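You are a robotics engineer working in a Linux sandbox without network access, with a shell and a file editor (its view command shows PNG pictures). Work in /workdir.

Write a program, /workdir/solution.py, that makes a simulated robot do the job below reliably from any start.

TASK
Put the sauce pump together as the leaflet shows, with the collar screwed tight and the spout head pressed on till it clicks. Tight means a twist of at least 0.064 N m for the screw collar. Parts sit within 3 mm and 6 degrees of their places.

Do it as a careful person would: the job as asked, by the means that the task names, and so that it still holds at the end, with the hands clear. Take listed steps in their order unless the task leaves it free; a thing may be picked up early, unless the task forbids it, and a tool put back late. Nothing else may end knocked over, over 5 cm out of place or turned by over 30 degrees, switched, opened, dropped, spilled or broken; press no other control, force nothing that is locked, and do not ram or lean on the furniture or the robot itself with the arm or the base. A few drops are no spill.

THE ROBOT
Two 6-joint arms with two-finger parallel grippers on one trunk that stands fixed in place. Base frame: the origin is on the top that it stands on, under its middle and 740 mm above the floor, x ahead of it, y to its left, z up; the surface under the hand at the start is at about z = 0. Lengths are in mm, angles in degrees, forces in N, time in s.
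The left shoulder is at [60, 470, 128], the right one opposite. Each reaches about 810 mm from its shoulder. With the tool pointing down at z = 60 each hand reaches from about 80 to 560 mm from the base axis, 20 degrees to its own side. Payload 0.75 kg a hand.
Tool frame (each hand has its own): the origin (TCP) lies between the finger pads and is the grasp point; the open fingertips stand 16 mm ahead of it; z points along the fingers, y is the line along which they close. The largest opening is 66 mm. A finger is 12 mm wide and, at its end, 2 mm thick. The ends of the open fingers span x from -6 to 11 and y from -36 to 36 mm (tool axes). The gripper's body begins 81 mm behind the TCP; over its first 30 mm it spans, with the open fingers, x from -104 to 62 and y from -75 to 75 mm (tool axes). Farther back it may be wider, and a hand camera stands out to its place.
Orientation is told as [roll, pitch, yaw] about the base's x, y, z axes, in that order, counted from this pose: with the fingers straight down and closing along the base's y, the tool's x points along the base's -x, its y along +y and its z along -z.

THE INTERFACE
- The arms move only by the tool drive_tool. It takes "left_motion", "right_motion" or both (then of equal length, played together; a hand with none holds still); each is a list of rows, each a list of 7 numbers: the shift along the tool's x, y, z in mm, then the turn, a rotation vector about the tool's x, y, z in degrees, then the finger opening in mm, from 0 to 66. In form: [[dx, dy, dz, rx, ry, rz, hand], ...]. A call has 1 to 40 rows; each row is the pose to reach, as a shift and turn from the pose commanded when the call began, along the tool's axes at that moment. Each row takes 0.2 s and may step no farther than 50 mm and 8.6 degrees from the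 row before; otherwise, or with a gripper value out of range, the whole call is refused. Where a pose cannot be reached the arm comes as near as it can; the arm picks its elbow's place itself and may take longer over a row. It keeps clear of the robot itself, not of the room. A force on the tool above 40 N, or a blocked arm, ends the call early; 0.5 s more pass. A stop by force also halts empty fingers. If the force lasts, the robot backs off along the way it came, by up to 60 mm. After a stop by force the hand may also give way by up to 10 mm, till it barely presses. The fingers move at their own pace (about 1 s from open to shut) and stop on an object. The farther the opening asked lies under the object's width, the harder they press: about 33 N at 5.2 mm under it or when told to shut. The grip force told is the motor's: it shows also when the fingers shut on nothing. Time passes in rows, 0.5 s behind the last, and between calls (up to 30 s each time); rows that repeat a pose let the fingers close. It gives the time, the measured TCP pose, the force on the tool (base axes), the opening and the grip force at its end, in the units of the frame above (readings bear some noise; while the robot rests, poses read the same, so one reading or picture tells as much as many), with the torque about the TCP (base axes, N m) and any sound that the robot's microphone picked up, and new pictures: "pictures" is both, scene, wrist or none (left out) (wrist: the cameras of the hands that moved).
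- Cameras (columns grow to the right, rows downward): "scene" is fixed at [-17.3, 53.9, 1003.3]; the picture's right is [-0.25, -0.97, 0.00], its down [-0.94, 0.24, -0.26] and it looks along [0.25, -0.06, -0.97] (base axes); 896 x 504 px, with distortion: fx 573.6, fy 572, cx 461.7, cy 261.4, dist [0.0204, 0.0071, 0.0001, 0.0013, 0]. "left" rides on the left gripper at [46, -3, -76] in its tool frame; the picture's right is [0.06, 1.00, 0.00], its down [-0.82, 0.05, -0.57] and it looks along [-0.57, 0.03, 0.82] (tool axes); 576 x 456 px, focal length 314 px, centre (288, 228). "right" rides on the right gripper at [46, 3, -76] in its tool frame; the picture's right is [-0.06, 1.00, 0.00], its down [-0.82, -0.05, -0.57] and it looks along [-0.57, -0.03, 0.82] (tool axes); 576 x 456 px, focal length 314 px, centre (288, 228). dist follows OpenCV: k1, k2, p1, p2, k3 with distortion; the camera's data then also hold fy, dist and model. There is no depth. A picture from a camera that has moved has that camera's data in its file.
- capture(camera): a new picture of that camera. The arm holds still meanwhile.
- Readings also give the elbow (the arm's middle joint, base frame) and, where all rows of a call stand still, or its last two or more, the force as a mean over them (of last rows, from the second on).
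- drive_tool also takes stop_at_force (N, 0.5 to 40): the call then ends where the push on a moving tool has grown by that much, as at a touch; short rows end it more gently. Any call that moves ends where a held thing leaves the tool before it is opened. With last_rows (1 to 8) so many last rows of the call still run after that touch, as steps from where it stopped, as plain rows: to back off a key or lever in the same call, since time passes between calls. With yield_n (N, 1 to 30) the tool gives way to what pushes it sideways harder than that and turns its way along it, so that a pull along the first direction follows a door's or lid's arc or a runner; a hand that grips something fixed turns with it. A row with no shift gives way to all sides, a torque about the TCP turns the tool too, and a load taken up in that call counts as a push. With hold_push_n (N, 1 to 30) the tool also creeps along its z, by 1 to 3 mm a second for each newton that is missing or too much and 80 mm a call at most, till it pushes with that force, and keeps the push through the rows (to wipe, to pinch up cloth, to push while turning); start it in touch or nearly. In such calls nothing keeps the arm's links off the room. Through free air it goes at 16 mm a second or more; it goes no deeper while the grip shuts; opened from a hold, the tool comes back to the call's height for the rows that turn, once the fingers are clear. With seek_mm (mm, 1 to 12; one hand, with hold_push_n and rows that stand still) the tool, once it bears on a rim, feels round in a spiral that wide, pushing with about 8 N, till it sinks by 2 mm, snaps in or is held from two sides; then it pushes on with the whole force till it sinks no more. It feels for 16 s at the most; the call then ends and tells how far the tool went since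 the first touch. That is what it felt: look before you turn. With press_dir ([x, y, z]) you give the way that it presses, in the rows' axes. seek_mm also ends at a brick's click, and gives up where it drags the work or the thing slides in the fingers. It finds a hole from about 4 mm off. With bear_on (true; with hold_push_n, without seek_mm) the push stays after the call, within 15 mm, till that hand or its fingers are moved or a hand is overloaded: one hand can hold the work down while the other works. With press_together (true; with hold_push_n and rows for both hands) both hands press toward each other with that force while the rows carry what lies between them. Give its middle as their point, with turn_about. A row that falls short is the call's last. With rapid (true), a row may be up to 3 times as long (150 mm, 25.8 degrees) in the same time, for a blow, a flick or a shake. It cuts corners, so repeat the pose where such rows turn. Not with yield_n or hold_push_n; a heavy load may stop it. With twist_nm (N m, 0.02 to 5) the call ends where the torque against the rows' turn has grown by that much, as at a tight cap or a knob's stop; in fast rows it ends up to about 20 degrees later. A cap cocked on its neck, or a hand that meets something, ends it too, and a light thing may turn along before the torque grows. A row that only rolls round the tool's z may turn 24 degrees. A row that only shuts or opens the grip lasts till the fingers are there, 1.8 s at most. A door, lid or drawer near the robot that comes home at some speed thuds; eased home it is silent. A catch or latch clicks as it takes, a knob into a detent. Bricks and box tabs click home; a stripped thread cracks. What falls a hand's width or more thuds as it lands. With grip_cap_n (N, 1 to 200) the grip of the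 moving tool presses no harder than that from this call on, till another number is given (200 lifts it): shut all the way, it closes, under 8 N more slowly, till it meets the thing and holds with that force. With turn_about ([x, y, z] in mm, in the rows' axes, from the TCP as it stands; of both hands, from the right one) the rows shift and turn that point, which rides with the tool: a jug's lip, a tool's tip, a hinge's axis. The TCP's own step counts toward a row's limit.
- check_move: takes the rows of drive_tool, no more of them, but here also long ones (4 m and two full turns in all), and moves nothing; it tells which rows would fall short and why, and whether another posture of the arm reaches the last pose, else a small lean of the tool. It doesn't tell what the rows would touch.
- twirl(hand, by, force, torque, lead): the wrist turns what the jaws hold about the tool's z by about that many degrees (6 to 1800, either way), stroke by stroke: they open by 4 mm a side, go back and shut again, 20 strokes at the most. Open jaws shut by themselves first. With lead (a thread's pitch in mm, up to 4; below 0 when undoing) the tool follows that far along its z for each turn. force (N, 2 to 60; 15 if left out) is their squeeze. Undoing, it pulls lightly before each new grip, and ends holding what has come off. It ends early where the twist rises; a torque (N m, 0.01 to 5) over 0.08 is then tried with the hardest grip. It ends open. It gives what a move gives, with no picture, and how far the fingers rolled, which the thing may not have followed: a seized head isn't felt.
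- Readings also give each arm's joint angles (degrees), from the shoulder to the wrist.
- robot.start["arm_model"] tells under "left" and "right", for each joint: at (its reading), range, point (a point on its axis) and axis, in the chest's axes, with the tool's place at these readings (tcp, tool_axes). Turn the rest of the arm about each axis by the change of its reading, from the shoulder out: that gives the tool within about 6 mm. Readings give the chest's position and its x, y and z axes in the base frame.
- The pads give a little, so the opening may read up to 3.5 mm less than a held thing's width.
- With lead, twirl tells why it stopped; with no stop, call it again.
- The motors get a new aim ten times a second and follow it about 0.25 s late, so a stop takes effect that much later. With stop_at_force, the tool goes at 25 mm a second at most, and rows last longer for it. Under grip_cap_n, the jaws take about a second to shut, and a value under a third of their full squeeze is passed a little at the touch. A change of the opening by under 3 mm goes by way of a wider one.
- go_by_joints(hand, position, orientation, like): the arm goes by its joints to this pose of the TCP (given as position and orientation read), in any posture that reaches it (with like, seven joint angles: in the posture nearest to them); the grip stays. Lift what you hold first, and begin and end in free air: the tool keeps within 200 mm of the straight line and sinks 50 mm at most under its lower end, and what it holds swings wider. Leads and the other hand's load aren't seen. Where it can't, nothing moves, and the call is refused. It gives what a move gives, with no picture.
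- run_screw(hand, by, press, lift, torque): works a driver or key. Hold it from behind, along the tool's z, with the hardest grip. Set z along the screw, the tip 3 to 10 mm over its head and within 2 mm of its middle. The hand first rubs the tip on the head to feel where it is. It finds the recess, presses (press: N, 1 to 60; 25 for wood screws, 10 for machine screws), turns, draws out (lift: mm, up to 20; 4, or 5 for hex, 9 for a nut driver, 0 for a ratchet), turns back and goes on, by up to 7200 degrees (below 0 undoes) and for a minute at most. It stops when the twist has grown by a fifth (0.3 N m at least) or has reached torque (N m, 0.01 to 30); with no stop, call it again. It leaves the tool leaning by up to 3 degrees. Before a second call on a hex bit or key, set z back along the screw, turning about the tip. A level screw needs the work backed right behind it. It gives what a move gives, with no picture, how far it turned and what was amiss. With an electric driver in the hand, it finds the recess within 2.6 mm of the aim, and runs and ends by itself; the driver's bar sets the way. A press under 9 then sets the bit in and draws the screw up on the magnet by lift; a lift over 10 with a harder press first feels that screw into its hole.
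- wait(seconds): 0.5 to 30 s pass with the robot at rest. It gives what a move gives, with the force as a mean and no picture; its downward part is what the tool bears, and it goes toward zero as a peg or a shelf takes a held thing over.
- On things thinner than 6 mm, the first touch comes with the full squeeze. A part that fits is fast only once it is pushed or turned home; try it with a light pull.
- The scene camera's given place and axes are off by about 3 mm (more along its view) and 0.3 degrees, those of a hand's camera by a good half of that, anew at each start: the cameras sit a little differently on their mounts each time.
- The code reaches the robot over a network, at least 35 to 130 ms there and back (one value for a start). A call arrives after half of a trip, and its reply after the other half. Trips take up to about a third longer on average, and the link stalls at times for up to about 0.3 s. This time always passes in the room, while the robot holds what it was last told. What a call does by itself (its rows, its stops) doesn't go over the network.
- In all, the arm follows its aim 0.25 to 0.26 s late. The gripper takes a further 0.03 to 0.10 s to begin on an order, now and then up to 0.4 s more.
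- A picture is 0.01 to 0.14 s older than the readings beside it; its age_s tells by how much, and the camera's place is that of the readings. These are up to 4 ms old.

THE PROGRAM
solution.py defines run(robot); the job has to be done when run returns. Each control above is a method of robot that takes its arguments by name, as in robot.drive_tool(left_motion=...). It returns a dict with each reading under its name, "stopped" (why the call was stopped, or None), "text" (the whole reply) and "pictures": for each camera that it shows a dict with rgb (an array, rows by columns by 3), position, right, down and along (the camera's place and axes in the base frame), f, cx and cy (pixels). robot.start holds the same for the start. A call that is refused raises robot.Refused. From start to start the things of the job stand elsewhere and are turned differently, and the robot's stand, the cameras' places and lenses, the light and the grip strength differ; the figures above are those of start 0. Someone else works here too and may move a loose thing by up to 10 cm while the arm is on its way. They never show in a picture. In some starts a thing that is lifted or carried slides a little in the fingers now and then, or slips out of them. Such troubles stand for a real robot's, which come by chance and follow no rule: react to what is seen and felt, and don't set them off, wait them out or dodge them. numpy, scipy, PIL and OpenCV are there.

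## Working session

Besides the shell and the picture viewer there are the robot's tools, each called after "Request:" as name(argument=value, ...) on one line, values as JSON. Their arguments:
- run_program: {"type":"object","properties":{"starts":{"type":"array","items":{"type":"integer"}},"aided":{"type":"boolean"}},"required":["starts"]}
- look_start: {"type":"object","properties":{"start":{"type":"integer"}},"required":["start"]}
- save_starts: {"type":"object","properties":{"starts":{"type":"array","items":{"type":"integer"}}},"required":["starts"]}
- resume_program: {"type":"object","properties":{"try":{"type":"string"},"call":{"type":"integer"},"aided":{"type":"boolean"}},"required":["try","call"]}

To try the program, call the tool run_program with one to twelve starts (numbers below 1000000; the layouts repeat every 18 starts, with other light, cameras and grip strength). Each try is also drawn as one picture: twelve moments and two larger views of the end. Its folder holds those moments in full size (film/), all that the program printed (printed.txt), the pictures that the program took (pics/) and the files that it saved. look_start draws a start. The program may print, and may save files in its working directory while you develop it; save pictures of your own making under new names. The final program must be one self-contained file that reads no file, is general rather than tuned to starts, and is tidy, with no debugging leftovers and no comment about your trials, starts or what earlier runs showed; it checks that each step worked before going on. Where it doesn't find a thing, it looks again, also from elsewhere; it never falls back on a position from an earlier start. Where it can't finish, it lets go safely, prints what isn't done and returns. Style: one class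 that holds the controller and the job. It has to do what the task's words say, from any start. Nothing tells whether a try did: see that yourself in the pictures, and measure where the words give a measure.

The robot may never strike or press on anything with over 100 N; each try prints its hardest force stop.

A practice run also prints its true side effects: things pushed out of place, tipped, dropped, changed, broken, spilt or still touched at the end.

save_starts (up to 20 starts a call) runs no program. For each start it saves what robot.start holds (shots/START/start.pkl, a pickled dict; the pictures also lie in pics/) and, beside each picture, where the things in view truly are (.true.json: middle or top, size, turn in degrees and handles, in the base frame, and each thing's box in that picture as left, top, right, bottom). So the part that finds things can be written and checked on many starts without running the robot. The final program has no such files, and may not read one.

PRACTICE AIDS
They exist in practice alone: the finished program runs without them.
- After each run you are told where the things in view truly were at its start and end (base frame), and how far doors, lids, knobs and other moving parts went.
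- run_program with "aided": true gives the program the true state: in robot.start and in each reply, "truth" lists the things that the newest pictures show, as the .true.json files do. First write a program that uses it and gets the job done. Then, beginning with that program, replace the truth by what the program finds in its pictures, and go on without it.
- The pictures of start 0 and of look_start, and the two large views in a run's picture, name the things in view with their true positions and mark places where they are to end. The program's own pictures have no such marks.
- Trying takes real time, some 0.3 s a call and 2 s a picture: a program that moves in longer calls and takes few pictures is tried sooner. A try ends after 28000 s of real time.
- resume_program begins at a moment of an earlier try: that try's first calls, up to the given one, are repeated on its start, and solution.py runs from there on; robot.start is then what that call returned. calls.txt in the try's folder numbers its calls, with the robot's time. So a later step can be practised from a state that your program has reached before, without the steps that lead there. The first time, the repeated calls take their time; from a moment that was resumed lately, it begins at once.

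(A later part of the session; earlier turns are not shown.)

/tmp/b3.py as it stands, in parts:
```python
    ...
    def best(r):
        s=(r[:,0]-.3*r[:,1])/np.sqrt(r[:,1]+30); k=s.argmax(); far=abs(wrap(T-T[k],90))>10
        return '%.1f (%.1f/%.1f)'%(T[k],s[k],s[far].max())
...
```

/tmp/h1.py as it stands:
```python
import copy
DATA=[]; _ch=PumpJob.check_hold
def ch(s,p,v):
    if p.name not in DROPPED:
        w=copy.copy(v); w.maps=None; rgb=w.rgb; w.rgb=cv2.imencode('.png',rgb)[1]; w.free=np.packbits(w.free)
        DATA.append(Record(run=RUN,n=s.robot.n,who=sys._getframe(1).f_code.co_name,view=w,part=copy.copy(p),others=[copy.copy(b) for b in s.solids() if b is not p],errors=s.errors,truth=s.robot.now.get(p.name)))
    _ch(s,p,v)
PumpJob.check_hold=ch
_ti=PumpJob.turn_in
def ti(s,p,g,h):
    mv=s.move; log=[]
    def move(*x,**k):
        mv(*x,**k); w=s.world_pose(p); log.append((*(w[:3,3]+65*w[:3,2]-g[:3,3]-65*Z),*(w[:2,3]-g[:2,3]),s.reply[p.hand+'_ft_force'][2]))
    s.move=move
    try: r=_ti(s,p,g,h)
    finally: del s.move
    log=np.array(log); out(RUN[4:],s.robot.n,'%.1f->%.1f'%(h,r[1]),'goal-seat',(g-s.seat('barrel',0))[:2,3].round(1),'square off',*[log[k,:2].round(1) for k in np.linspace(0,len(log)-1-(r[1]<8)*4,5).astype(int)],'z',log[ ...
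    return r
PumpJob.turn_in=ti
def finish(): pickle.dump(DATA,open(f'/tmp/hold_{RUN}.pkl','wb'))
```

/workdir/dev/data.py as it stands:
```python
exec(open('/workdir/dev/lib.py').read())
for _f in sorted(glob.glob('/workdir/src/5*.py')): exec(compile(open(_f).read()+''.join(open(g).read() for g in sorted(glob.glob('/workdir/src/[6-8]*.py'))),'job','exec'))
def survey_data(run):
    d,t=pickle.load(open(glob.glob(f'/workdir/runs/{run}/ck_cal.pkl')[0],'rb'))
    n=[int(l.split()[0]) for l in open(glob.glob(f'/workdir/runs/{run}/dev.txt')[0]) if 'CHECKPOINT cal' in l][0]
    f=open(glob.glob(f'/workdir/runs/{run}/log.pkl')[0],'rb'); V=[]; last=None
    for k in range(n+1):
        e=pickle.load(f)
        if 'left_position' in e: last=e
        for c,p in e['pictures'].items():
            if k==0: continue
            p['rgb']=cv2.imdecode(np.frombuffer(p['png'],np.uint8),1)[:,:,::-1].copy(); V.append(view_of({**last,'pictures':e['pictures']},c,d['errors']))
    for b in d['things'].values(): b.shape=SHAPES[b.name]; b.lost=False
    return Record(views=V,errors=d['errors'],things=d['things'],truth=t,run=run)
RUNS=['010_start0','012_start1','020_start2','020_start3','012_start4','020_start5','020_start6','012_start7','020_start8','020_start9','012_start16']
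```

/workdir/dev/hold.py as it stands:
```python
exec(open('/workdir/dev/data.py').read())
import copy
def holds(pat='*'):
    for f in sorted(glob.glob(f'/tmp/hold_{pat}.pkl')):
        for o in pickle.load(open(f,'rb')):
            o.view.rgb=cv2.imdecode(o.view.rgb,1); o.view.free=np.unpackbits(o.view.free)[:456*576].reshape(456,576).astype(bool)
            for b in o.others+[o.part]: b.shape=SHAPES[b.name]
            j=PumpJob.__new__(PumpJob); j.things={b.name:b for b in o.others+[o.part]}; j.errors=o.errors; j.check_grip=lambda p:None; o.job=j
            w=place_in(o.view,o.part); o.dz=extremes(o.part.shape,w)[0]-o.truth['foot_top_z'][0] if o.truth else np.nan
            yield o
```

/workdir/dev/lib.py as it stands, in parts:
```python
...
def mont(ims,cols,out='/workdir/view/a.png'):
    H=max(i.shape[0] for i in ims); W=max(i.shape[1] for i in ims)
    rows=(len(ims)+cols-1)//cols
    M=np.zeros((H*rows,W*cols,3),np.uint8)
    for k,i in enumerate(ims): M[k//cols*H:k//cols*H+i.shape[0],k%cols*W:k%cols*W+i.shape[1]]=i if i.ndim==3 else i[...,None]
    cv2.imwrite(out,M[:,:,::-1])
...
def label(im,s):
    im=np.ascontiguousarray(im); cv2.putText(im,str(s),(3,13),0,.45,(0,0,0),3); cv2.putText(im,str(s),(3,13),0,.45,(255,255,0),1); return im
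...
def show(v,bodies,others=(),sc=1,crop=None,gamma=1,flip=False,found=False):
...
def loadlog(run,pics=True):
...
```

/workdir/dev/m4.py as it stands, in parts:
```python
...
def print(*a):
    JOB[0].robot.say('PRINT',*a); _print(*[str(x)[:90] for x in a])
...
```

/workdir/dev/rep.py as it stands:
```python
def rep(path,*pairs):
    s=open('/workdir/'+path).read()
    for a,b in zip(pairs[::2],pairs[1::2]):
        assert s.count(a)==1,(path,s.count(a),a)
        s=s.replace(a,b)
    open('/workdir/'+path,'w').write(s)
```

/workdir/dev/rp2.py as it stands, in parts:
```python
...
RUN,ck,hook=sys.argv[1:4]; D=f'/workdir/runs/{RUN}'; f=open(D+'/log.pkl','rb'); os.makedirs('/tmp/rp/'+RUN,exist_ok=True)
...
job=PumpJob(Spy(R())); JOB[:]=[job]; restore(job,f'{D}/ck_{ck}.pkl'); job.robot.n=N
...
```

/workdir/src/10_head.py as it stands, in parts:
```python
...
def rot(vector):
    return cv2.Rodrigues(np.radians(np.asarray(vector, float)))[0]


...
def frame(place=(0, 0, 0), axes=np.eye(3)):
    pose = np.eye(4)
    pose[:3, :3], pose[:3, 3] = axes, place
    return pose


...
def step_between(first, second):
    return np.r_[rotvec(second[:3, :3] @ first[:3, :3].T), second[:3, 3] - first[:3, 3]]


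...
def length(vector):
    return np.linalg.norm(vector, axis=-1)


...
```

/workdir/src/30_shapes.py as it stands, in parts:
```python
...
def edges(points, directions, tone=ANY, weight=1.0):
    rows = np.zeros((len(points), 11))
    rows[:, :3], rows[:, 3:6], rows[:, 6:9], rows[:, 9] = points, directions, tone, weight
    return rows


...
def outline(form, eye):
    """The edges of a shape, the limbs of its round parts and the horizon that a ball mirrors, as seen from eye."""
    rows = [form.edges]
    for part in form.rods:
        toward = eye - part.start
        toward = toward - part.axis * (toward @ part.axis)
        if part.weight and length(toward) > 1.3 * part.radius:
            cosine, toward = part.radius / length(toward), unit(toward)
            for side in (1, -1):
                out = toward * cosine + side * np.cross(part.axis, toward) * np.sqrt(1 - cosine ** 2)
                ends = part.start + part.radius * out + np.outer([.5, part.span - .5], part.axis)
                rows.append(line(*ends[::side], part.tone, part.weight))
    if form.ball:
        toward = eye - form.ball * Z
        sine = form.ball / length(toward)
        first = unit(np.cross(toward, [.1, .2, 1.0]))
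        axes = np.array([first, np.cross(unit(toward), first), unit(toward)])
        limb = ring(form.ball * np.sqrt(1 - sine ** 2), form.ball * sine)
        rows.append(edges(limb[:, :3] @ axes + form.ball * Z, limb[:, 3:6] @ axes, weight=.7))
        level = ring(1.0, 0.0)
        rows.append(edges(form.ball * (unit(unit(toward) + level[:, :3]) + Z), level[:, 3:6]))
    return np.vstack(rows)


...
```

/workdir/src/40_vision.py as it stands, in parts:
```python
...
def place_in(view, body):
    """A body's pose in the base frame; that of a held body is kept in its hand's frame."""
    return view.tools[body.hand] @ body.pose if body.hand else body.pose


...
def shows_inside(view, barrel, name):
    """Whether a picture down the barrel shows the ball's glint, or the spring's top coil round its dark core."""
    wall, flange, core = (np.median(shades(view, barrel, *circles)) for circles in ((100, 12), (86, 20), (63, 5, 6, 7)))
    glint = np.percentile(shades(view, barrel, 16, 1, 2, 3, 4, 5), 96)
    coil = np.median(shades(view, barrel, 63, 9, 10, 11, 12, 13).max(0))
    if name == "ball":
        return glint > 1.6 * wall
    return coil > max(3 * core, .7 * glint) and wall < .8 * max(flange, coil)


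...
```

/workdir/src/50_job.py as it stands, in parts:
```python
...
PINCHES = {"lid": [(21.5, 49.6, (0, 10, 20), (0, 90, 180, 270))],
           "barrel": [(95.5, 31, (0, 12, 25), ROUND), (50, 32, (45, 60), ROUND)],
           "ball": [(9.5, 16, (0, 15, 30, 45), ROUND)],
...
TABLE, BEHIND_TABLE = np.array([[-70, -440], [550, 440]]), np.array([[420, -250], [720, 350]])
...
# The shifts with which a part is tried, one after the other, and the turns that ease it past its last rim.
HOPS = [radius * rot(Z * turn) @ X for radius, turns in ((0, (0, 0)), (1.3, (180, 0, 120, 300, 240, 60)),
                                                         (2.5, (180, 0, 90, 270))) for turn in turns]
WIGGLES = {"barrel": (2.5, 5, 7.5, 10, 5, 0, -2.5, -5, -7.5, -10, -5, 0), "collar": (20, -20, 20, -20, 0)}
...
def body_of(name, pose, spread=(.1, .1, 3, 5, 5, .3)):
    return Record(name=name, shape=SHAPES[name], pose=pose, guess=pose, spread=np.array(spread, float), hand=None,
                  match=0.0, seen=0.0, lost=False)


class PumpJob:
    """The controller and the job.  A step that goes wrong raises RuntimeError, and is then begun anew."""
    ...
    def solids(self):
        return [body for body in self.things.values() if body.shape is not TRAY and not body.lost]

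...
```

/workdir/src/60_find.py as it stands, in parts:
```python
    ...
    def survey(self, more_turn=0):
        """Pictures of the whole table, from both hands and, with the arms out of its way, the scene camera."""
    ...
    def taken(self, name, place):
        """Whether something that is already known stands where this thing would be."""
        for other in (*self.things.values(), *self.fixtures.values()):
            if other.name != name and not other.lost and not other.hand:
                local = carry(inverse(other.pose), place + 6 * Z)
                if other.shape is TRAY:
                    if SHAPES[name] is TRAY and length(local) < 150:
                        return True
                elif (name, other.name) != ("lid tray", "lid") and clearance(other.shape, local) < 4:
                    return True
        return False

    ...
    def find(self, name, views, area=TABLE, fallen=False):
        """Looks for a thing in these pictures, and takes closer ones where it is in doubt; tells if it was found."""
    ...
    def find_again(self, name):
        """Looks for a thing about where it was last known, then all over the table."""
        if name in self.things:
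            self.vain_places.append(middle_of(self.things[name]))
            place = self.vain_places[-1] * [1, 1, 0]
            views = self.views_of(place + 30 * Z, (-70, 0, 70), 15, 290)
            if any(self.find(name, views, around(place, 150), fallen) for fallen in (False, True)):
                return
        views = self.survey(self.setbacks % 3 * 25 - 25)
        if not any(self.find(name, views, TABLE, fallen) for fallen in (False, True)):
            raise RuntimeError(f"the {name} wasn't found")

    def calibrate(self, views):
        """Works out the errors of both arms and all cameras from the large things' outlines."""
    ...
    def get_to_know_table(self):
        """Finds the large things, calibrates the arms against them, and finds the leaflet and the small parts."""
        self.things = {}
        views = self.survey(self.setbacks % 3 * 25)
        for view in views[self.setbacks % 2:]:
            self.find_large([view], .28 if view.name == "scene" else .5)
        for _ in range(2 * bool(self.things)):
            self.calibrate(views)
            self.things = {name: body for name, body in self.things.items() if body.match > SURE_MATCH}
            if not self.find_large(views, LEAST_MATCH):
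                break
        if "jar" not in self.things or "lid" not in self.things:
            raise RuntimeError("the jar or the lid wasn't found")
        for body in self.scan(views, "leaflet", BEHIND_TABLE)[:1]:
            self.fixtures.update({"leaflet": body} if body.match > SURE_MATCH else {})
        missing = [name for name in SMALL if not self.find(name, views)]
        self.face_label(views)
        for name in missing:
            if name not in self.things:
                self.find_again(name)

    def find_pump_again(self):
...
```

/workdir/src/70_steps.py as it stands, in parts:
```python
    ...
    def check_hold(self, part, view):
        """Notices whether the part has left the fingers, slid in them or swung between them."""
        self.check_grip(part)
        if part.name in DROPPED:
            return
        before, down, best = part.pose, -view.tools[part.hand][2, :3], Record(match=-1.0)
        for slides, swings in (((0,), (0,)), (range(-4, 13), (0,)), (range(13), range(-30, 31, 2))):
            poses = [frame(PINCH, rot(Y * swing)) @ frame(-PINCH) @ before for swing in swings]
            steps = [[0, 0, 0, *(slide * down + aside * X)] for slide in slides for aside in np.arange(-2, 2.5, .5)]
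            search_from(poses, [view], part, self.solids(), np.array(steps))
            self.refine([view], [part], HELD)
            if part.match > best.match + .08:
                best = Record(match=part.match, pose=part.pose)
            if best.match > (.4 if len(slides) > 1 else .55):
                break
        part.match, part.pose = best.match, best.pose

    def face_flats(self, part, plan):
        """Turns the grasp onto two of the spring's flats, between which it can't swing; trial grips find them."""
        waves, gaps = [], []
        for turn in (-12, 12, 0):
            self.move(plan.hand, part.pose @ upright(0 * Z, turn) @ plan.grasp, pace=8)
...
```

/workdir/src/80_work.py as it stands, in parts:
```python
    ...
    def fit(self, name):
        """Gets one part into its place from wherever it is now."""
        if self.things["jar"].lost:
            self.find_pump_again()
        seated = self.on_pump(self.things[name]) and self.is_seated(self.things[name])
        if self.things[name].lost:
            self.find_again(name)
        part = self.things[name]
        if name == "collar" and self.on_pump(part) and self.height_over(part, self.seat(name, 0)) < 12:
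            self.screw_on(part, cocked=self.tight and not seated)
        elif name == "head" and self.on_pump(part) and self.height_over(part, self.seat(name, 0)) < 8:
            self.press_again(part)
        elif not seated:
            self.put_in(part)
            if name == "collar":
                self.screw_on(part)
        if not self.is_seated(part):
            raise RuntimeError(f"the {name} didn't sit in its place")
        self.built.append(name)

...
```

```bash
cd /workdir; cat > /tmp/g.py <<'E'
exec(open('/workdir/dev/lib.py').read())
for run in ['028_start6','028_start12','028_start16','027_start11','027_start9','027_start0']:
    L=loadlog(run,False); rows=[]
    for a,e in zip(L,L[1:]):
        if 'grip_cap_n' in e['kw'] and 'time_s' in a:
            h='left' if 'left_motion' in e['kw'] else 'right'; o=e['kw'][h+'_motion'][0][6]
            nx=next((x for x in L[e['n']+1:] if 'time_s' in x),e)
            rows.append((e['n'],o,e['kw']['grip_cap_n'],e[h+'_finger_gap'],e[h+'_grip_force'],round(e['time_s']-a['time_s'],1),len(e['kw'][h+'_motion'])))
    print(run,'close:',[r[3:6] for r in rows if r[1]==0][:14]); print('  odd',[r for r in rows if (r[1]==0 and r[4]<6) or (r[1]>0 and abs(r[3]-r[1])>1.5)])
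E
python /tmp/g.py | cut -c1-420; cat dev/h3.py dev/h1.py | cut -c1-200 | head -30
```

```text
028_start6 close: [(49.6, 29.4, 1.9), (49.6, 29.2, 0.8), (31.0, 28.9, 1.4), (30.7, 29.0, 0.7), (43.7, 28.4, 1.6), (31.3, 29.1, 1.3), (31.3, 29.1, 0.8), (14.3, 29.3, 1.3), (14.3, 29.1, 0.8), (14.3, 29.2, 1.3), (14.3, 29.4, 0.8), (23.2, 29.0, 1.1), (22.9, 28.6, 1.2), (23.6, 28.9, 1.2)]
  odd [(682, 0.0, 8, 57.0, 0.1, 0.8, 1)]
028_start12 close: [(49.5, 32.3, 1.7), (49.5, 32.8, 0.8), (31.2, 32.5, 1.5), (31.2, 33.0, 0.9), (30.6, 32.7, 1.7), (30.6, 33.1, 0.9), (14.2, 33.3, 1.4), (14.2, 32.7, 0.8), (23.4, 32.9, 1.3), (23.8, 33.3, 1.3), (23.1, 32.8, 1.3), (22.9, 32.7, 1.4), (22.9, 33.2, 0.8), (10.5, 33.0, 1.4)]
  odd [(447, 0.0, 8, 57.2, 0.1, 0.9, 1), (466, 0.0, 8, 48.0, 0.0, 1.5, 1), (485, 0.0, 8, 48.9, 0.1, 1.4, 1)]
028_start16 close: [(49.7, 20.6, 1.8), (49.7, 21.6, 0.8), (31.4, 20.8, 1.3), (31.4, 20.7, 0.7), (30.7, 21.0, 1.4), (30.7, 20.7, 0.8), (14.4, 20.6, 1.3), (14.4, 21.0, 0.8), (23.0, 21.0, 1.1), (23.8, 21.5, 1.1), (24.0, 21.5, 1.2), (23.0, 20.5, 1.3), (23.0, 21.2, 0.8), (10.8, 21.5, 1.3)]
  odd [(478, 0.0, 8, 45.8, 0.1, 1.3, 1), (497, 0.0, 8, 49.9, 0.1, 1.0, 1), (516, 0.0, 8, 54.2, 0.0, 0.8, 1)]
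027_start11 close: [(49.6, 32.5, 1.7), (49.6, 32.6, 0.9), (30.7, 33.2, 1.2), (0.0, 16.7, 0.7), (31.3, 33.1, 1.8), (30.7, 33.5, 0.7), (31.5, 33.3, 1.3), (31.5, 33.2, 0.8), (14.3, 32.3, 1.3), (14.3, 33.0, 0.8), (22.9, 33.5, 1.1), (23.7, 32.9, 1.1), (23.1, 33.0, 1.2), (22.9, 33.3, 1.2)]
  odd [(559, 0.0, 8, 56.7, 0.1, 0.8, 1), (578, 0.0, 8, 42.2, 0.1, 1.8, 1), (597, 0.0, 8, 56.9, 0.1, 0.7, 1)]
027_start9 close: [(49.5, 26.5, 1.8), (49.5, 26.1, 0.9), (30.7, 26.6, 1.4), (30.7, 27.1, 0.8), (14.2, 27.0, 1.3), (14.2, 27.8, 0.8), (23.8, 26.7, 1.3), (23.1, 26.9, 1.2), (23.4, 26.7, 1.7), (23.1, 26.7, 1.3), (23.1, 26.6, 0.8), (10.6, 27.4, 1.4), (10.6, 26.9, 0.8), (40.3, 26.8, 1.9)]
  odd [(496, 0.0, 8, 50.8, 0.0, 1.4, 1), (515, 0.0, 8, 48.8, 0.0, 1.3, 1), (534, 0.0, 8, 48.2, 0.0, 1.4, 1)]
027_start0 close: [(49.5, 32.7, 1.8), (49.5, 32.9, 0.7), (31.2, 33.1, 1.3), (30.8, 32.6, 0.8), (30.8, 33.1, 1.3), (0.0, 26.1, 0.7), (14.2, 32.6, 1.3), (14.1, 32.6, 0.8), (14.2, 32.9, 1.2), (14.2, 33.3, 0.8), (22.8, 33.1, 1.2), (23.7, 33.1, 1.2), (23.7, 32.9, 1.2), (22.8, 33.2, 1.3)]
  odd [(426, 0.0, 8, 47.7, 0.0, 1.3, 1), (445, 0.0, 8, 57.4, 0.0, 0.8, 1), (464, 0.0, 8, 48.6, 0.1, 1.3, 1)]
exec(open('/workdir/dev/data.py').read())
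ims=[]
for run in ['023_start14','023_start10']+RUNS:
    D=survey_data(run); jar=D.things['jar']; V=D.views[:19] if run!='023_start14' else D.views[:22]
    jar.pose=upright(jar.pose[:3,3],yaw_of(jar.pose)+180*(abs(wrap(yaw_of(jar.pose)-D.truth['jar']['yaw']))>90))
    out=[]
    for turn in (0,180):
        s=body_of('label',jar.pose@upright(0*Z,turn)); tot=np.zeros(2); best=(0,None)
        for v in V:
            rows,pl,n=seen_edges(v,s,[jar]); r=sweep(v,rows,n,0,np.zeros((1,6)))[:,0]; tot+=r
            if r[1]>best[0]: best=(r[1],v)
        out.append('%.0f/%.0f'%tuple(tot))
        if turn==0 and best[1] is not None:
            v=best[1]; rows,pl,n=seen_edges(v,s,[jar]); c=pl.mean(0).astype(int); im=dots(v.rgb.copy(),pl,(0,255,255),1,(0,0),5)
            ims.append(label(cv2.resize(cv2.warpAffine(im,np.array([[1.,0,60-c[0]],[0,1,60-c[1]]]),(120,120))[::-1,::-1],None,fx=1.7,fy=1.7),run[4:]))
    print(run,len(V),out)
mont(ims,7)
exec(open('/workdir/dev/lib.py').read())
L=loadlog('023_start14',False)
d,t=pickle.load(open('/workdir/runs/023_start14/ck_ball.pkl','rb')); err=d['errors']
def V(n):
    e=L[n]; c=list(e['pictures'])[0]; p=e['pictures'][c]; p['rgb']=cv2.imdecode(np.frombuffer(p['png'],np.uint8),1)[:,:,::-1].copy()
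    return view_of(e,c,err),{TN.get(t['name']):t for t in e['truth']}
if __name__=='__main__':
    ims=[]
    for n in (230,254,280,360):
        while not L[n]['pictures']: n+=1
        v,T=V(n); print(n,T.get('spring'))
        ims.append(label(cv2.resize(v.rgb[90:250,225:355][::-1,::-1],None,fx=4,fy=4,interpolation=cv2.INTER_CUBIC),n))
    mont(ims[:3],3)
```

```bash
cd /workdir; ls /tmp/hold_* /tmp/*.py 2>/dev/null | tr '\n' ' ' | cut -c1-900; echo; grep -l "hold_" dev/*.py /tmp/*.py
```

```text
/tmp/a.py /tmp/b.py /tmp/b2.py /tmp/b3.py /tmp/c.py /tmp/e.py /tmp/e1.py /tmp/e2.py /tmp/g.py /tmp/h1.py /tmp/h2.py /tmp/h5.py /tmp/h6.py /tmp/hold_025_start0.pkl /tmp/hold_025_start1.pkl /tmp/hold_025_start2.pkl /tmp/hold_025_start4.pkl /tmp/hold_025_start5.pkl /tmp/hold_025_start6.pkl /tmp/hold_025_start7.pkl /tmp/hold_025_start8.pkl /tmp/hold_025_start9.pkl /tmp/k.py /tmp/p1.py /tmp/pg.py /tmp/t.py /tmp/tw.py 

dev/hold.py
/tmp/h1.py
```

```bash
cd /workdir; cat /tmp/h1.py | cut -c1-260; python - <<'E'
exec(open('/workdir/dev/hold.py').read())
from collections import Counter
print(Counter(o.part.name for o in holds()))
E
```

```text
import copy
DATA=[]; _ch=PumpJob.check_hold
def ch(s,p,v):
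    if p.name not in DROPPED:
        w=copy.copy(v); w.maps=None; rgb=w.rgb; w.rgb=cv2.imencode('.png',rgb)[1]; w.free=np.packbits(w.free)
        DATA.append(Record(run=RUN,n=s.robot.n,who=sys._getframe(1).f_code.co_name,view=w,part=copy.copy(p),others=[copy.copy(b) for b in s.solids() if b is not p],errors=s.errors,truth=s.robot.now.get(p.name)))
    _ch(s,p,v)
PumpJob.check_hold=ch
_ti=PumpJob.turn_in
def ti(s,p,g,h):
    mv=s.move; log=[]
    def move(*x,**k):
        mv(*x,**k); w=s.world_pose(p); log.append((*(w[:3,3]+65*w[:3,2]-g[:3,3]-65*Z),*(w[:2,3]-g[:2,3]),s.reply[p.hand+'_ft_force'][2]))
    s.move=move
    try: r=_ti(s,p,g,h)
    finally: del s.move
    log=np.array(log); out(RUN[4:],s.robot.n,'%.1f->%.1f'%(h,r[1]),'goal-seat',(g-s.seat('barrel',0))[:2,3].round(1),'square off',*[log[k,:2].round(1) for k in np.linspace(0,len(log)-1-(r[1]<8)*4,5).astype(int)],'z',log[:,2].round(1)[::4],'F%.0f'%log[:,5].mean
    return r
PumpJob.turn_in=ti
def finish(): pickle.dump(DATA,open(f'/tmp/hold_{RUN}.pkl','wb'))
Counter({'barrel': 130, 'collar': 49, 'head': 47, 'plunger': 39, 'lid': 27})
```

```bash
cd /workdir; cat > dev/hk_spring.py <<'E'
import copy
DATA=[]; _ch=PumpJob.check_hold
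def ch(s,p,v):
    if p.name=='spring':
        w=copy.copy(v); w.maps=None; rgb=w.rgb; w.rgb=cv2.imencode('.png',rgb)[1]; w.free=np.packbits(w.free)
        DATA.append(Record(run=RUN,n=s.robot.n,who=sys._getframe(1).f_code.co_name,view=w,part=copy.copy(p),others=[copy.copy(b) for b in s.solids() if b is not p],errors=s.errors,truth=s.robot.now.get(p.name)))
    _ch(s,p,v)
PumpJob.check_hold=ch
_f=PumpJob.is_seated
def f(s,p):
    if p.name=='spring' and DATA: raise End
    return _f(s,p)
PumpJob.is_seated=f
def finish(): pickle.dump(DATA,open(f'/tmp/hold_S{RUN}.pkl','wb')); out(RUN,len(DATA),end='; ')
E
export OMP_NUM_THREADS=1; ls -d runs/028_start{6,12,16} runs/027_* | cut -d/ -f2 | xargs -P2 -I{} python dev/rp2.py {} ball dev/hk_spring.py
cat > /tmp/s1.py <<'E'
exec(open('/workdir/dev/hold.py').read())
DROPPED=('ball',); ims=[]
for o in holds('S*'):
    if o.run=='028_start6' and o.n>345 and o.n<440: continue
    b=o.part.pose; o.job.check_hold(o.part,o.view); w=place_in(o.view,o.part)
    print(o.run[2:],o.n,'true slide %.1f t%d'%(o.dz,o.truth['tilt']),'m%.2f s%.0f'%(o.part.match,o.part.seen),step_between(b,o.part.pose).round(1))
    if o.who=='look_past' and len(ims)<24: ims.append(label(show(o.view,[o.part],crop=((288,170),150),sc=1.15,flip=True),f'{o.run[2:]} {o.n}'))
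mont(ims,8)
E
python /tmp/s1.py | sed 's/  */ /g'
```

```text
Traceback (most recent call last):
  File "/workdir/dev/rp2.py", line 32, in <module>
    try: all(job.keep_trying(job.fit,n) for n in FITS if n not in job.built)
         ~~~^^^^^^^^^^^^^^^^^^^^^^^^^^^^^^^^^^^^^^^^^^^^^^^^^^^^^^^^^^^^^^^^
  File "/workdir/dev/rp2.py", line 32, in <genexpr>
    try: all(job.keep_trying(job.fit,n) for n in FITS if n not in job.built)
             ~~~~~~~~~~~~~~~^^^^^^^^^^^
  File "solution", line 1671, in keep_trying
  File "solution", line 1736, in g
  File "solution", line 1640, in fit
  File "solution", line 1512, in put_in
  File "solution", line 1419, in fetch
  File "solution", line 1333, in take
  File "solution", line 1736, in g
  File "solution", line 1310, in pinch
  File "solution", line 962, in go_over
  File "solution", line 909, in move
  File "solution", line 876, in drive
  File "solution", line 1714, in call
  File "/workdir/dev/rp2.py", line 21, in call
    e=nxt()
  File "/workdir/dev/rp2.py", line 8, in nxt
    try: e=pickle.load(f)
           ~~~~~~~~~~~^^^
TypeError: file must have 'read' and 'readline' attributes
Traceback (most recent call last):
  File "/workdir/dev/rp2.py", line 32, in <module>
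    try: all(job.keep_trying(job.fit,n) for n in FITS if n not in job.built)
         ~~~^^^^^^^^^^^^^^^^^^^^^^^^^^^^^^^^^^^^^^^^^^^^^^^^^^^^^^^^^^^^^^^^
  File "/workdir/dev/rp2.py", line 32, in <genexpr>
    try: all(job.keep_trying(job.fit,n) for n in FITS if n not in job.built)
             ~~~~~~~~~~~~~~~^^^^^^^^^^^
  File "solution", line 1671, in keep_trying
  File "solution", line 1736, in g
  File "solution", line 1640, in fit
  File "solution", line 1512, in put_in
  File "solution", line 1419, in fetch
  File "solution", line 1333, in take
  File "solution", line 1736, in g
  File "solution", line 1310, in pinch
  File "solution", line 962, in go_over
  File "solution", line 909, in move
  File "solution", line 876, in drive
  File "solution", line 1714, in call
  File "/workdir/dev/rp2.py", line 21, in call
    e=nxt()
  File "/workdir/dev/rp2.py", line 8, in nxt
    try: e=pickle.load(f)
           ~~~~~~~~~~~^^^
TypeError: file must have 'read' and 'readline' attributes
Traceback (most recent call last):
  File "/workdir/dev/rp2.py", line 32, in <module>
    try: all(job.keep_trying(job.fit,n) for n in FITS if n not in job.built)
         ~~~^^^^^^^^^^^^^^^^^^^^^^^^^^^^^^^^^^^^^^^^^^^^^^^^^^^^^^^^^^^^^^^^
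  File "/workdir/dev/rp2.py", line 32, in <genexpr>
    try: all(job.keep_trying(job.fit,n) for n in FITS if n not in job.built)
             ~~~~~~~~~~~~~~~^^^^^^^^^^^
  File "solution", line 1671, in keep_trying
  File "solution", line 1736, in g
  File "solution", line 1640, in fit
  File "solution", line 1512, in put_in
  File "solution", line 1419, in fetch
  File "solution", line 1333, in take
  File "solution", line 1736, in g
  File "solution", line 1307, in pinch
  File "solution", line 970, in park
  File "solution", line 962, in go_over
  File "solution", line 909, in move
  File "solution", line 876, in drive
  File "solution", line 1714, in call
  File "/workdir/dev/rp2.py", line 21, in call
    e=nxt()
  File "/workdir/dev/rp2.py", line 8, in nxt
    try: e=pickle.load(f)
           ~~~~~~~~~~~^^^
TypeError: file must have 'read' and 'readline' attributes
Traceback (most recent call last):
  File "/workdir/dev/rp2.py", line 32, in <module>
    try: all(job.keep_trying(job.fit,n) for n in FITS if n not in job.built)
         ~~~^^^^^^^^^^^^^^^^^^^^^^^^^^^^^^^^^^^^^^^^^^^^^^^^^^^^^^^^^^^^^^^^
  File "/workdir/dev/rp2.py", line 32, in <genexpr>
    try: all(job.keep_trying(job.fit,n) for n in FITS if n not in job.built)
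             ~~~~~~~~~~~~~~~^^^^^^^^^^^
  File "solution", line 1671, in keep_trying
  File "solution", line 1736, in g
  File "solution", line 1640, in fit
  File "solution", line 1512, in put_in
  File "solution", line 1419, in fetch
  File "solution", line 1333, in take
  File "solution", line 1736, in g
  File "solution", line 1310, in pinch
  File "solution", line 962, in go_over
  File "solution", line 909, in move
  File "solution", line 876, in drive
  File "solution", line 1714, in call
  File "/workdir/dev/rp2.py", line 21, in call
    e=nxt()
  File "/workdir/dev/rp2.py", line 8, in nxt
    try: e=pickle.load(f)
           ~~~~~~~~~~~^^^
TypeError: file must have 'read' and 'readline' attributes
Traceback (most recent call last):
  File "/workdir/dev/rp2.py", line 32, in <module>
    try: all(job.keep_trying(job.fit,n) for n in FITS if n not in job.built)
         ~~~^^^^^^^^^^^^^^^^^^^^^^^^^^^^^^^^^^^^^^^^^^^^^^^^^^^^^^^^^^^^^^^^
  File "/workdir/dev/rp2.py", line 32, in <genexpr>
    try: all(job.keep_trying(job.fit,n) for n in FITS if n not in job.built)
             ~~~~~~~~~~~~~~~^^^^^^^^^^^
  File "solution", line 1671, in keep_trying
  File "solution", line 1736, in g
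  File "solution", line 1640, in fit
  File "solution", line 1512, in put_in
  File "solution", line 1419, in fetch
  File "solution", line 1333, in take
  File "solution", line 1736, in g
  File "solution", line 1307, in pinch
  File "solution", line 970, in park
  File "solution", line 962, in go_over
  File "solution", line 909, in move
  File "solution", line 876, in drive
  File "solution", line 1714, in call
  File "/workdir/dev/rp2.py", line 21, in call
    e=nxt()
  File "/workdir/dev/rp2.py", line 8, in nxt
    try: e=pickle.load(f)
           ~~~~~~~~~~~^^^
TypeError: file must have 'read' and 'readline' attributes
Traceback (most recent call last):
  File "/workdir/dev/rp2.py", line 32, in <module>
    try: all(job.keep_trying(job.fit,n) for n in FITS if n not in job.built)
         ~~~^^^^^^^^^^^^^^^^^^^^^^^^^^^^^^^^^^^^^^^^^^^^^^^^^^^^^^^^^^^^^^^^
  File "/workdir/dev/rp2.py", line 32, in <genexpr>
    try: all(job.keep_trying(job.fit,n) for n in FITS if n not in job.built)
             ~~~~~~~~~~~~~~~^^^^^^^^^^^
  File "solution", line 1671, in keep_trying
  File "solution", line 1736, in g
  File "solution", line 1640, in fit
  File "solution", line 1512, in put_in
  File "solution", line 1419, in fetch
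  File "solution", line 1333, in take
  File "solution", line 1736, in g
  File "solution", line 1310, in pinch
  File "solution", line 962, in go_over
  File "solution", line 909, in move
  File "solution", line 876, in drive
  File "solution", line 1714, in call
  File "/workdir/dev/rp2.py", line 21, in call
    e=nxt()
  File "/workdir/dev/rp2.py", line 8, in nxt
    try: e=pickle.load(f)
           ~~~~~~~~~~~^^^
TypeError: file must have 'read' and 'readline' attributes
Traceback (most recent call last):
  File "/workdir/dev/rp2.py", line 32, in <module>
    try: all(job.keep_trying(job.fit,n) for n in FITS if n not in job.built)
         ~~~^^^^^^^^^^^^^^^^^^^^^^^^^^^^^^^^^^^^^^^^^^^^^^^^^^^^^^^^^^^^^^^^
  File "/workdir/dev/rp2.py", line 32, in <genexpr>
    try: all(job.keep_trying(job.fit,n) for n in FITS if n not in job.built)
             ~~~~~~~~~~~~~~~^^^^^^^^^^^
  File "solution", line 1671, in keep_trying
  File "solution", line 1736, in g
  File "solution", line 1640, in fit
  File "solution", line 1512, in put_in
  File "solution", line 1419, in fetch
  File "solution", line 1333, in take
  File "solution", line 1736, in g
  File "solution", line 1310, in pinch
  File "solution", line 962, in go_over
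  File "solution", line 909, in move
  File "solution", line 876, in drive
  File "solution", line 1714, in call
  File "/workdir/dev/rp2.py", line 21, in call
    e=nxt()
  File "/workdir/dev/rp2.py", line 8, in nxt
    try: e=pickle.load(f)
           ~~~~~~~~~~~^^^
TypeError: file must have 'read' and 'readline' attributes
Traceback (most recent call last):
  File "/workdir/dev/rp2.py", line 32, in <module>
    try: all(job.keep_trying(job.fit,n) for n in FITS if n not in job.built)
         ~~~^^^^^^^^^^^^^^^^^^^^^^^^^^^^^^^^^^^^^^^^^^^^^^^^^^^^^^^^^^^^^^^^
  File "/workdir/dev/rp2.py", line 32, in <genexpr>
    try: all(job.keep_trying(job.fit,n) for n in FITS if n not in job.built)
             ~~~~~~~~~~~~~~~^^^^^^^^^^^
  File "solution", line 1671, in keep_trying
  File "solution", line 1736, in g
  File "solution", line 1640, in fit
  File "solution", line 1512, in put_in
  File "solution", line 1419, in fetch
  File "solution", line 1333, in take
  File "solution", line 1736, in g
  File "solution", line 1310, in pinch
  File "solution", line 962, in go_over
  File "solution", line 909, in move
  File "solution", line 876, in drive
  File "solution", line 1714, in call
  File "/workdir/dev/rp2.py", line 21, in call
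    e=nxt()
  File "/workdir/dev/rp2.py", line 8, in nxt
    try: e=pickle.load(f)
           ~~~~~~~~~~~^^^
TypeError: file must have 'read' and 'readline' attributes
Traceback (most recent call last):
  File "/workdir/dev/rp2.py", line 32, in <module>
    try: all(job.keep_trying(job.fit,n) for n in FITS if n not in job.built)
         ~~~^^^^^^^^^^^^^^^^^^^^^^^^^^^^^^^^^^^^^^^^^^^^^^^^^^^^^^^^^^^^^^^^
  File "/workdir/dev/rp2.py", line 32, in <genexpr>
    try: all(job.keep_trying(job.fit,n) for n in FITS if n not in job.built)
             ~~~~~~~~~~~~~~~^^^^^^^^^^^
  File "solution", line 1778, in keep_trying
  File "solution", line 1843, in g
  File "solution", line 1843, in g
  File "solution", line 1747, in fit
  File "solution", line 1619, in put_in
  File "solution", line 1513, in fetch
  File "solution", line 1384, in take
  File "solution", line 1843, in g
  File "solution", line 1357, in pinch
  File "solution", line 991, in go_over
  File "solution", line 938, in move
  File "solution", line 905, in drive
  File "solution", line 1821, in call
  File "/workdir/dev/rp2.py", line 21, in call
    e=nxt()
  File "/workdir/dev/rp2.py", line 8, in nxt
    try: e=pickle.load(f)
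           ~~~~~~~~~~~^^^
TypeError: file must have 'read' and 'readline' attributes
Traceback (most recent call last):
  File "/workdir/dev/rp2.py", line 32, in <module>
    try: all(job.keep_trying(job.fit,n) for n in FITS if n not in job.built)
         ~~~^^^^^^^^^^^^^^^^^^^^^^^^^^^^^^^^^^^^^^^^^^^^^^^^^^^^^^^^^^^^^^^^
  File "/workdir/dev/rp2.py", line 32, in <genexpr>
    try: all(job.keep_trying(job.fit,n) for n in FITS if n not in job.built)
             ~~~~~~~~~~~~~~~^^^^^^^^^^^
  File "solution", line 1778, in keep_trying
  File "solution", line 1843, in g
  File "solution", line 1843, in g
  File "solution", line 1747, in fit
  File "solution", line 1619, in put_in
  File "solution", line 1513, in fetch
  File "solution", line 1384, in take
  File "solution", line 1843, in g
  File "solution", line 1357, in pinch
  File "solution", line 991, in go_over
  File "solution", line 938, in move
  File "solution", line 905, in drive
  File "solution", line 1821, in call
  File "/workdir/dev/rp2.py", line 21, in call
    e=nxt()
  File "/workdir/dev/rp2.py", line 8, in nxt
    try: e=pickle.load(f)
           ~~~~~~~~~~~^^^
TypeError: file must have 'read' and 'readline' attributes
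Traceback (most recent call last):
  File "/workdir/dev/rp2.py", line 32, in <module>
    try: all(job.keep_trying(job.fit,n) for n in FITS if n not in job.built)
         ~~~^^^^^^^^^^^^^^^^^^^^^^^^^^^^^^^^^^^^^^^^^^^^^^^^^^^^^^^^^^^^^^^^
  File "/workdir/dev/rp2.py", line 32, in <genexpr>
    try: all(job.keep_trying(job.fit,n) for n in FITS if n not in job.built)
             ~~~~~~~~~~~~~~~^^^^^^^^^^^
  File "solution", line 1778, in keep_trying
  File "solution", line 1843, in g
  File "solution", line 1843, in g
  File "solution", line 1747, in fit
  File "solution", line 1619, in put_in
  File "solution", line 1513, in fetch
  File "solution", line 1384, in take
  File "solution", line 1843, in g
  File "solution", line 1354, in pinch
  File "solution", line 999, in park
  File "solution", line 991, in go_over
  File "solution", line 938, in move
  File "solution", line 905, in drive
  File "solution", line 1821, in call
  File "/workdir/dev/rp2.py", line 21, in call
    e=nxt()
  File "/workdir/dev/rp2.py", line 8, in nxt
    try: e=pickle.load(f)
           ~~~~~~~~~~~^^^
TypeError: file must have 'read' and 'readline' attributes
Traceback (most recent call last):
  File "/tmp/s1.py", line 8, in <module>
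    mont(ims,8)
    ~~~~^^^^^^^
  File "<string>", line 12, in mont
ValueError: max() iterable argument is empty
```

View /workdir/view/a.png

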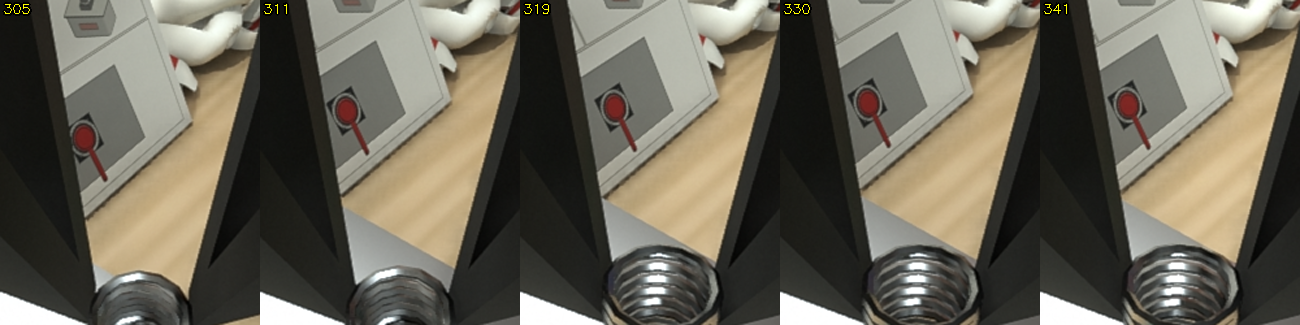

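```bash
cd /workdir; sed -i 's/^def f(s,p)/def seated_(s,p)/; s/is_seated=f$/is_seated=seated_/' dev/hk_spring.py; export OMP_NUM_THREADS=1; ls -d runs/028_start{6,12,16} runs/027_* | cut -d/ -f2 | xargs -P2 -I{} python dev/rp2.py {} ball dev/hk_spring.py 2>&1 | tail -3 | cut -c1-300; python /tmp/s1.py 2>&1 | sed 's/  */ /g' | tail -50
```

```text
027_start0 3; 027_start11 3; 027_start15 12; 027_start12 3; 027_start16 3; 027_start17 3; 027_start6 3; 027_start9 3; 028_start16 3; 028_start12 2; 028_start6 19; 
7_start0 226 true slide 3.0 t1 m0.48 s59 [ 0.7 -1.9 -0.3 1.5 -0.2 -0.3]
7_start0 230 true slide 2.6 t1 m0.50 s60 [ 0.2 -2. -0.1 1.4 -0.2 -0.3]
7_start0 232 true slide 2.4 t1 m0.46 s61 [-0.7 -1.4 0.3 1.6 -0.1 -0.6]
7_start11 359 true slide 0.3 t1 m0.49 s56 [-0.5 1.4 0.2 0.8 0.1 0.3]
7_start11 365 true slide 1.9 t1 m0.54 s58 [-0.2 -0.1 0.1 0.9 -0.1 0.8]
7_start11 367 true slide 2.1 t1 m0.57 s58 [-0.3 -0.1 0.1 1. -0.1 0.3]
7_start12 253 true slide 0.0 t0 m0.50 s58 [-0. 1. 0. -0. 0.1 0. ]
7_start12 257 true slide 5.0 t1 m0.50 s58 [ 0.2 0.5 -0.1 2.8 -0.1 2.2]
7_start12 270 true slide 5.9 t2 m0.49 s58 [ 0.2 0.6 -0.1 2.8 -0. 2.3]
7_start15 276 true slide 0.2 t0 m0.45 s53 [ 1. -1.1 -0.4 -2.7 0.5 0.2]
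7_start15 279 true slide -1.2 t1 m0.41 s53 [ 0.1 -0.9 -0. -2.8 -0.1 0.7]
7_start15 281 true slide -1.2 t1 m0.42 s53 [-0.1 -0.4 0.1 -2.8 0.4 1.5]
7_start15 295 true slide -0.8 t0 m0.50 s53 [ 0.6 1.3 -0.3 -1. 0.2 0.5]
7_start15 310 true slide -1.7 t0 m0.48 s53 [ 0.4 1.4 -0.2 -0.9 0.2 0.3]
7_start15 323 true slide -1.2 t0 m0.47 s53 [ 0.4 0.2 -0.2 -2.4 0.3 1.8]
7_start15 339 true slide -1.0 t1 m0.48 s53 [ 0.7 1.2 -0.3 -1.1 0.2 0.5]
7_start15 352 true slide 1.1 t1 m0.50 s53 [-0.2 0.3 0.1 -2.1 0.1 -0.2]
7_start15 368 true slide 1.0 t1 m0.54 s53 [-0.2 0.1 0.1 -2. 0.1 -0.5]
7_start15 382 true slide 1.2 t1 m0.50 s53 [-0.2 0.2 0.1 -2.1 0.1 -0.3]
7_start15 397 true slide 1.2 t1 m0.50 s54 [-0. 0. 0. -2. 0.1 -0.6]
7_start15 410 true slide 1.6 t1 m0.56 s55 [-0.2 0.3 0.1 -2.1 0.1 -0.3]
7_start16 257 true slide 0.8 t0 m0.50 s48 [-0. -0. -0. -0.1 0.2 -0.2]
7_start16 260 true slide 3.9 t0 m0.43 s51 [ 0. -1.3 0. 0.5 0. -0.5]
7_start16 262 true slide 3.1 t1 m0.53 s50 [0.2 0.6 0.1 0. 0.1 1.5]
7_start17 252 true slide 0.1 t1 m0.45 s59 [ 0.3 -0.2 -0.1 -0.8 -0.1 0.3]
7_start17 255 true slide 1.4 t1 m0.44 s56 [ 0.1 0.9 -0. -0.5 0.1 0.9]
7_start17 257 true slide 1.3 t0 m0.46 s55 [ 0. 0.9 -0. -0.5 0.1 1. ]
7_start6 476 true slide 1.4 t0 m0.54 s63 [-0.7 -0.7 0. 0.4 0.5 -1.1]
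7_start6 479 true slide 1.3 t0 m0.51 s63 [-0.4 -0.6 0. 0.5 0.3 -1.3]
7_start6 481 true slide 1.5 t0 m0.59 s59 [ 0. 1. -0. 0.6 0.3 -0.4]
7_start9 306 true slide 1.0 t0 m0.53 s60 [ 0. 1.5 -0. 0.4 -0.1 -0.3]
7_start9 310 true slide 2.7 t0 m0.46 s65 [-0.3 -0.5 0.1 0.8 -0.1 0.4]
7_start9 312 true slide 2.7 t0 m0.45 s65 [ 0.2 -0.3 -0.1 1.2 0. -0.2]
8_start12 257 true slide 0.5 t0 m0.49 s59 [-0.3 -0. 0.1 -0.5 0.2 0.3]
8_start12 261 true slide 0.1 t0 m0.44 s61 [ 0.3 -0.2 -0.1 -0.6 -0.3 0.5]
8_start16 266 true slide 1.2 t0 m0.50 s55 [-0.1 -2.1 -0. -0. 0.3 -1.7]
8_start16 269 true slide 1.5 t0 m0.54 s55 [-0.1 -2. -0. 0. 0.3 -1.5]
8_start16 271 true slide 1.6 t0 m0.54 s55 [ 0. 0.6 -0. 0.5 0.2 -0.6]
8_start6 302 true slide 19.8 t1 m0.41 s75 [ 0.3 -4.7 0. -1.5 -0. 15.3]
8_start6 305 true slide 18.7 t1 m0.45 s77 [ 0.2 -2. 0. 0.4 0. 14.7]
8_start6 311 true slide 15.7 t3 m0.50 s74 [ 1.1 0.3 -0. 1. -0.5 13.3]
8_start6 319 true slide 8.1 t14 m0.43 s75 [ 0.2 -0.1 -0. 0.6 0.1 0.5]
8_start6 330 true slide 8.0 t15 m0.43 s67 [ 0.4 0.1 -0. 0.6 0.1 0.6]
8_start6 341 true slide 8.5 t16 m0.47 s65 [ 0.2 0.7 -0. 2.6 0.1 2.1]
8_start6 450 true slide 8.4 t18 m0.41 s75 [ 0.6 1.2 -0. 2.8 -0. 1.6]
8_start6 458 true slide 8.7 t18 m0.44 s65 [ 0.2 0.3 -0. 2.2 0.3 1.3]
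8_start6 486 true slide 0.9 t0 m0.49 s54 [-0.3 -2. -0. -0.6 0.4 -1. ]
8_start6 489 true slide 0.1 t0 m0.46 s55 [-0.6 -0.3 -0. 0.5 0.1 -0.4]
8_start6 493 true slide 4.4 t1 m0.58 s58 [ 0. -0.4 0. 1.1 0.1 1.7]
```

View /workdir/view/a.png

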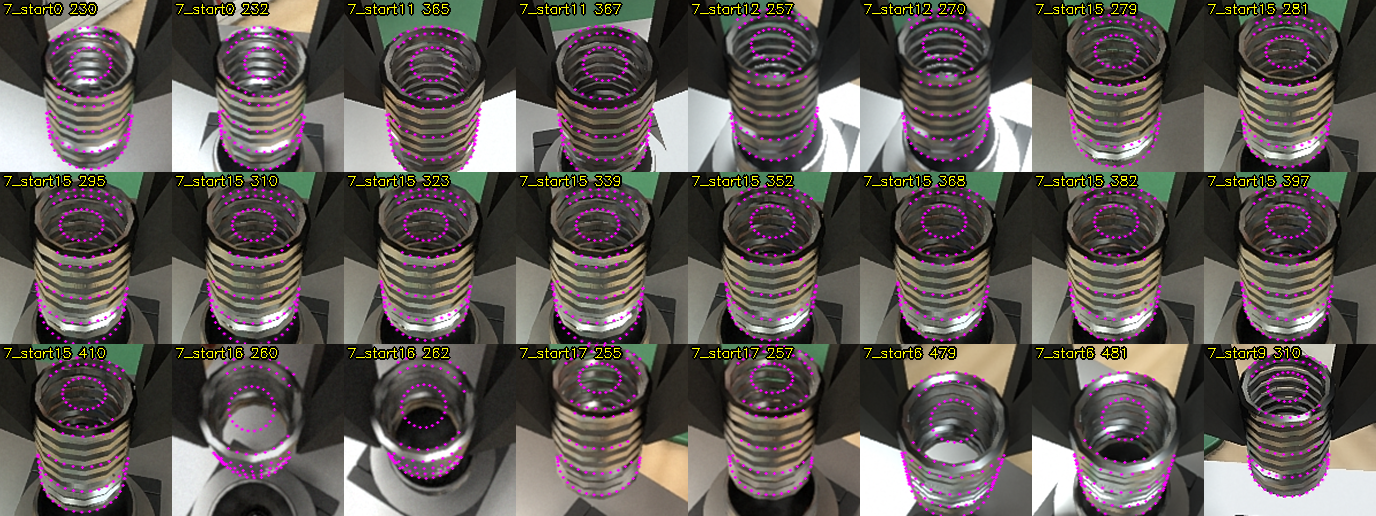

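```bash
cd /workdir; cat > /tmp/e3.py <<'E'
exec(open('/workdir/dev/rep.py').read())
rep('src/40_vision.py','.7 * glint','.6 * glint')
rep('src/30_shapes.py','''    rows = [form.edges]
''','''    rows = [form.edges.copy()]
    rows[0][(form.edges[:, 2] > eye[2]) & (form.edges[:, 5] == 0), 3:6] *= -1
''')
rep('src/50_job.py','(95.5, 31,','(96, 31,',
'''HOPS = [radius * rot(Z * turn) @ X for radius, turns in ((0, (0, 0)), (1.3, (180, 0, 120, 300, 240, 60)),
                                                         (2.5, (180, 0, 90, 270))) for turn in turns]''',
'''HOPS = [radius * rot(Z * turn) @ X for radius, turns in ((0, (0, 0)), (1.3, (180, 0, 90, 270)),
                                                         (2.4, (180, 0, 120, 300, 240, 60))) for turn in turns]''')
rep('src/70_steps.py','''        if part.name in DROPPED:
            return
        before, down''','''        if part.name == "ball":
            return
        before, down''',
'(range(-4, 13), (0,))','(range(-4, 17), (0,))',
'''        part.match, part.pose = best.match, best.pose
''','''        part.match, part.pose = best.match, best.pose
        if part.name == "spring":
            if length((part.pose - before)[:3, 3]) > 6:
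                raise RuntimeError("the spring slid in the fingers")
            part.pose = before  # its coils look too much alike to tell a small slide from a shift
''')
rep('src/60_find.py',
'''        """Looks for a thing about where it was last known, then all over the table."""''','''        """Looks for a thing about where it was last known, then all over the table; tells whether it was found."""''',
'''                return
        views = self.survey(self.setbacks % 3 * 25 - 25)
        if not any(self.find(name, views, TABLE, fallen) for fallen in (False, True)):
            raise RuntimeError(f"the {name} wasn't found")
''','''                return True
        views = self.survey(self.setbacks % 3 * 25 - 25)
        return any(self.find(name, views, TABLE, fallen) for fallen in (False, True))
''',
'''            if name not in self.things:
                self.find_again(name)
''','''            if not self.find_again(name):
                self.things[name] = body_of(name, frame([*TABLE.mean(0), 0]))
                self.things[name].lost = True
''')
rep('src/80_work.py','''        if self.things[name].lost:
            self.find_again(name)
''','''        if self.things[name].lost and not self.find_again(name):
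            raise RuntimeError(f"the {name} wasn't found")
''')
E
python /tmp/e3.py; cat dev/data.py | cut -c1-200 | head -30
```

```text
exec(open('/workdir/dev/lib.py').read())
for _f in sorted(glob.glob('/workdir/src/5*.py')): exec(compile(open(_f).read()+''.join(open(g).read() for g in sorted(glob.glob('/workdir/src/[6-8]*.py'))),'job','exec'))
def survey_data(run):
    d,t=pickle.load(open(glob.glob(f'/workdir/runs/{run}/ck_cal.pkl')[0],'rb'))
    n=[int(l.split()[0]) for l in open(glob.glob(f'/workdir/runs/{run}/dev.txt')[0]) if 'CHECKPOINT cal' in l][0]
    f=open(glob.glob(f'/workdir/runs/{run}/log.pkl')[0],'rb'); V=[]; last=None
    for k in range(n+1):
        e=pickle.load(f)
        if 'left_position' in e: last=e
        for c,p in e['pictures'].items():
            if k==0: continue
            p['rgb']=cv2.imdecode(np.frombuffer(p['png'],np.uint8),1)[:,:,::-1].copy(); V.append(view_of({**last,'pictures':e['pictures']},c,d['errors']))
    for b in d['things'].values(): b.shape=SHAPES[b.name]; b.lost=False
    return Record(views=V,errors=d['errors'],things=d['things'],truth=t,run=run)
RUNS=['010_start0','012_start1','020_start2','020_start3','012_start4','020_start5','020_start6','012_start7','020_start8','020_start9','012_start16']
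```

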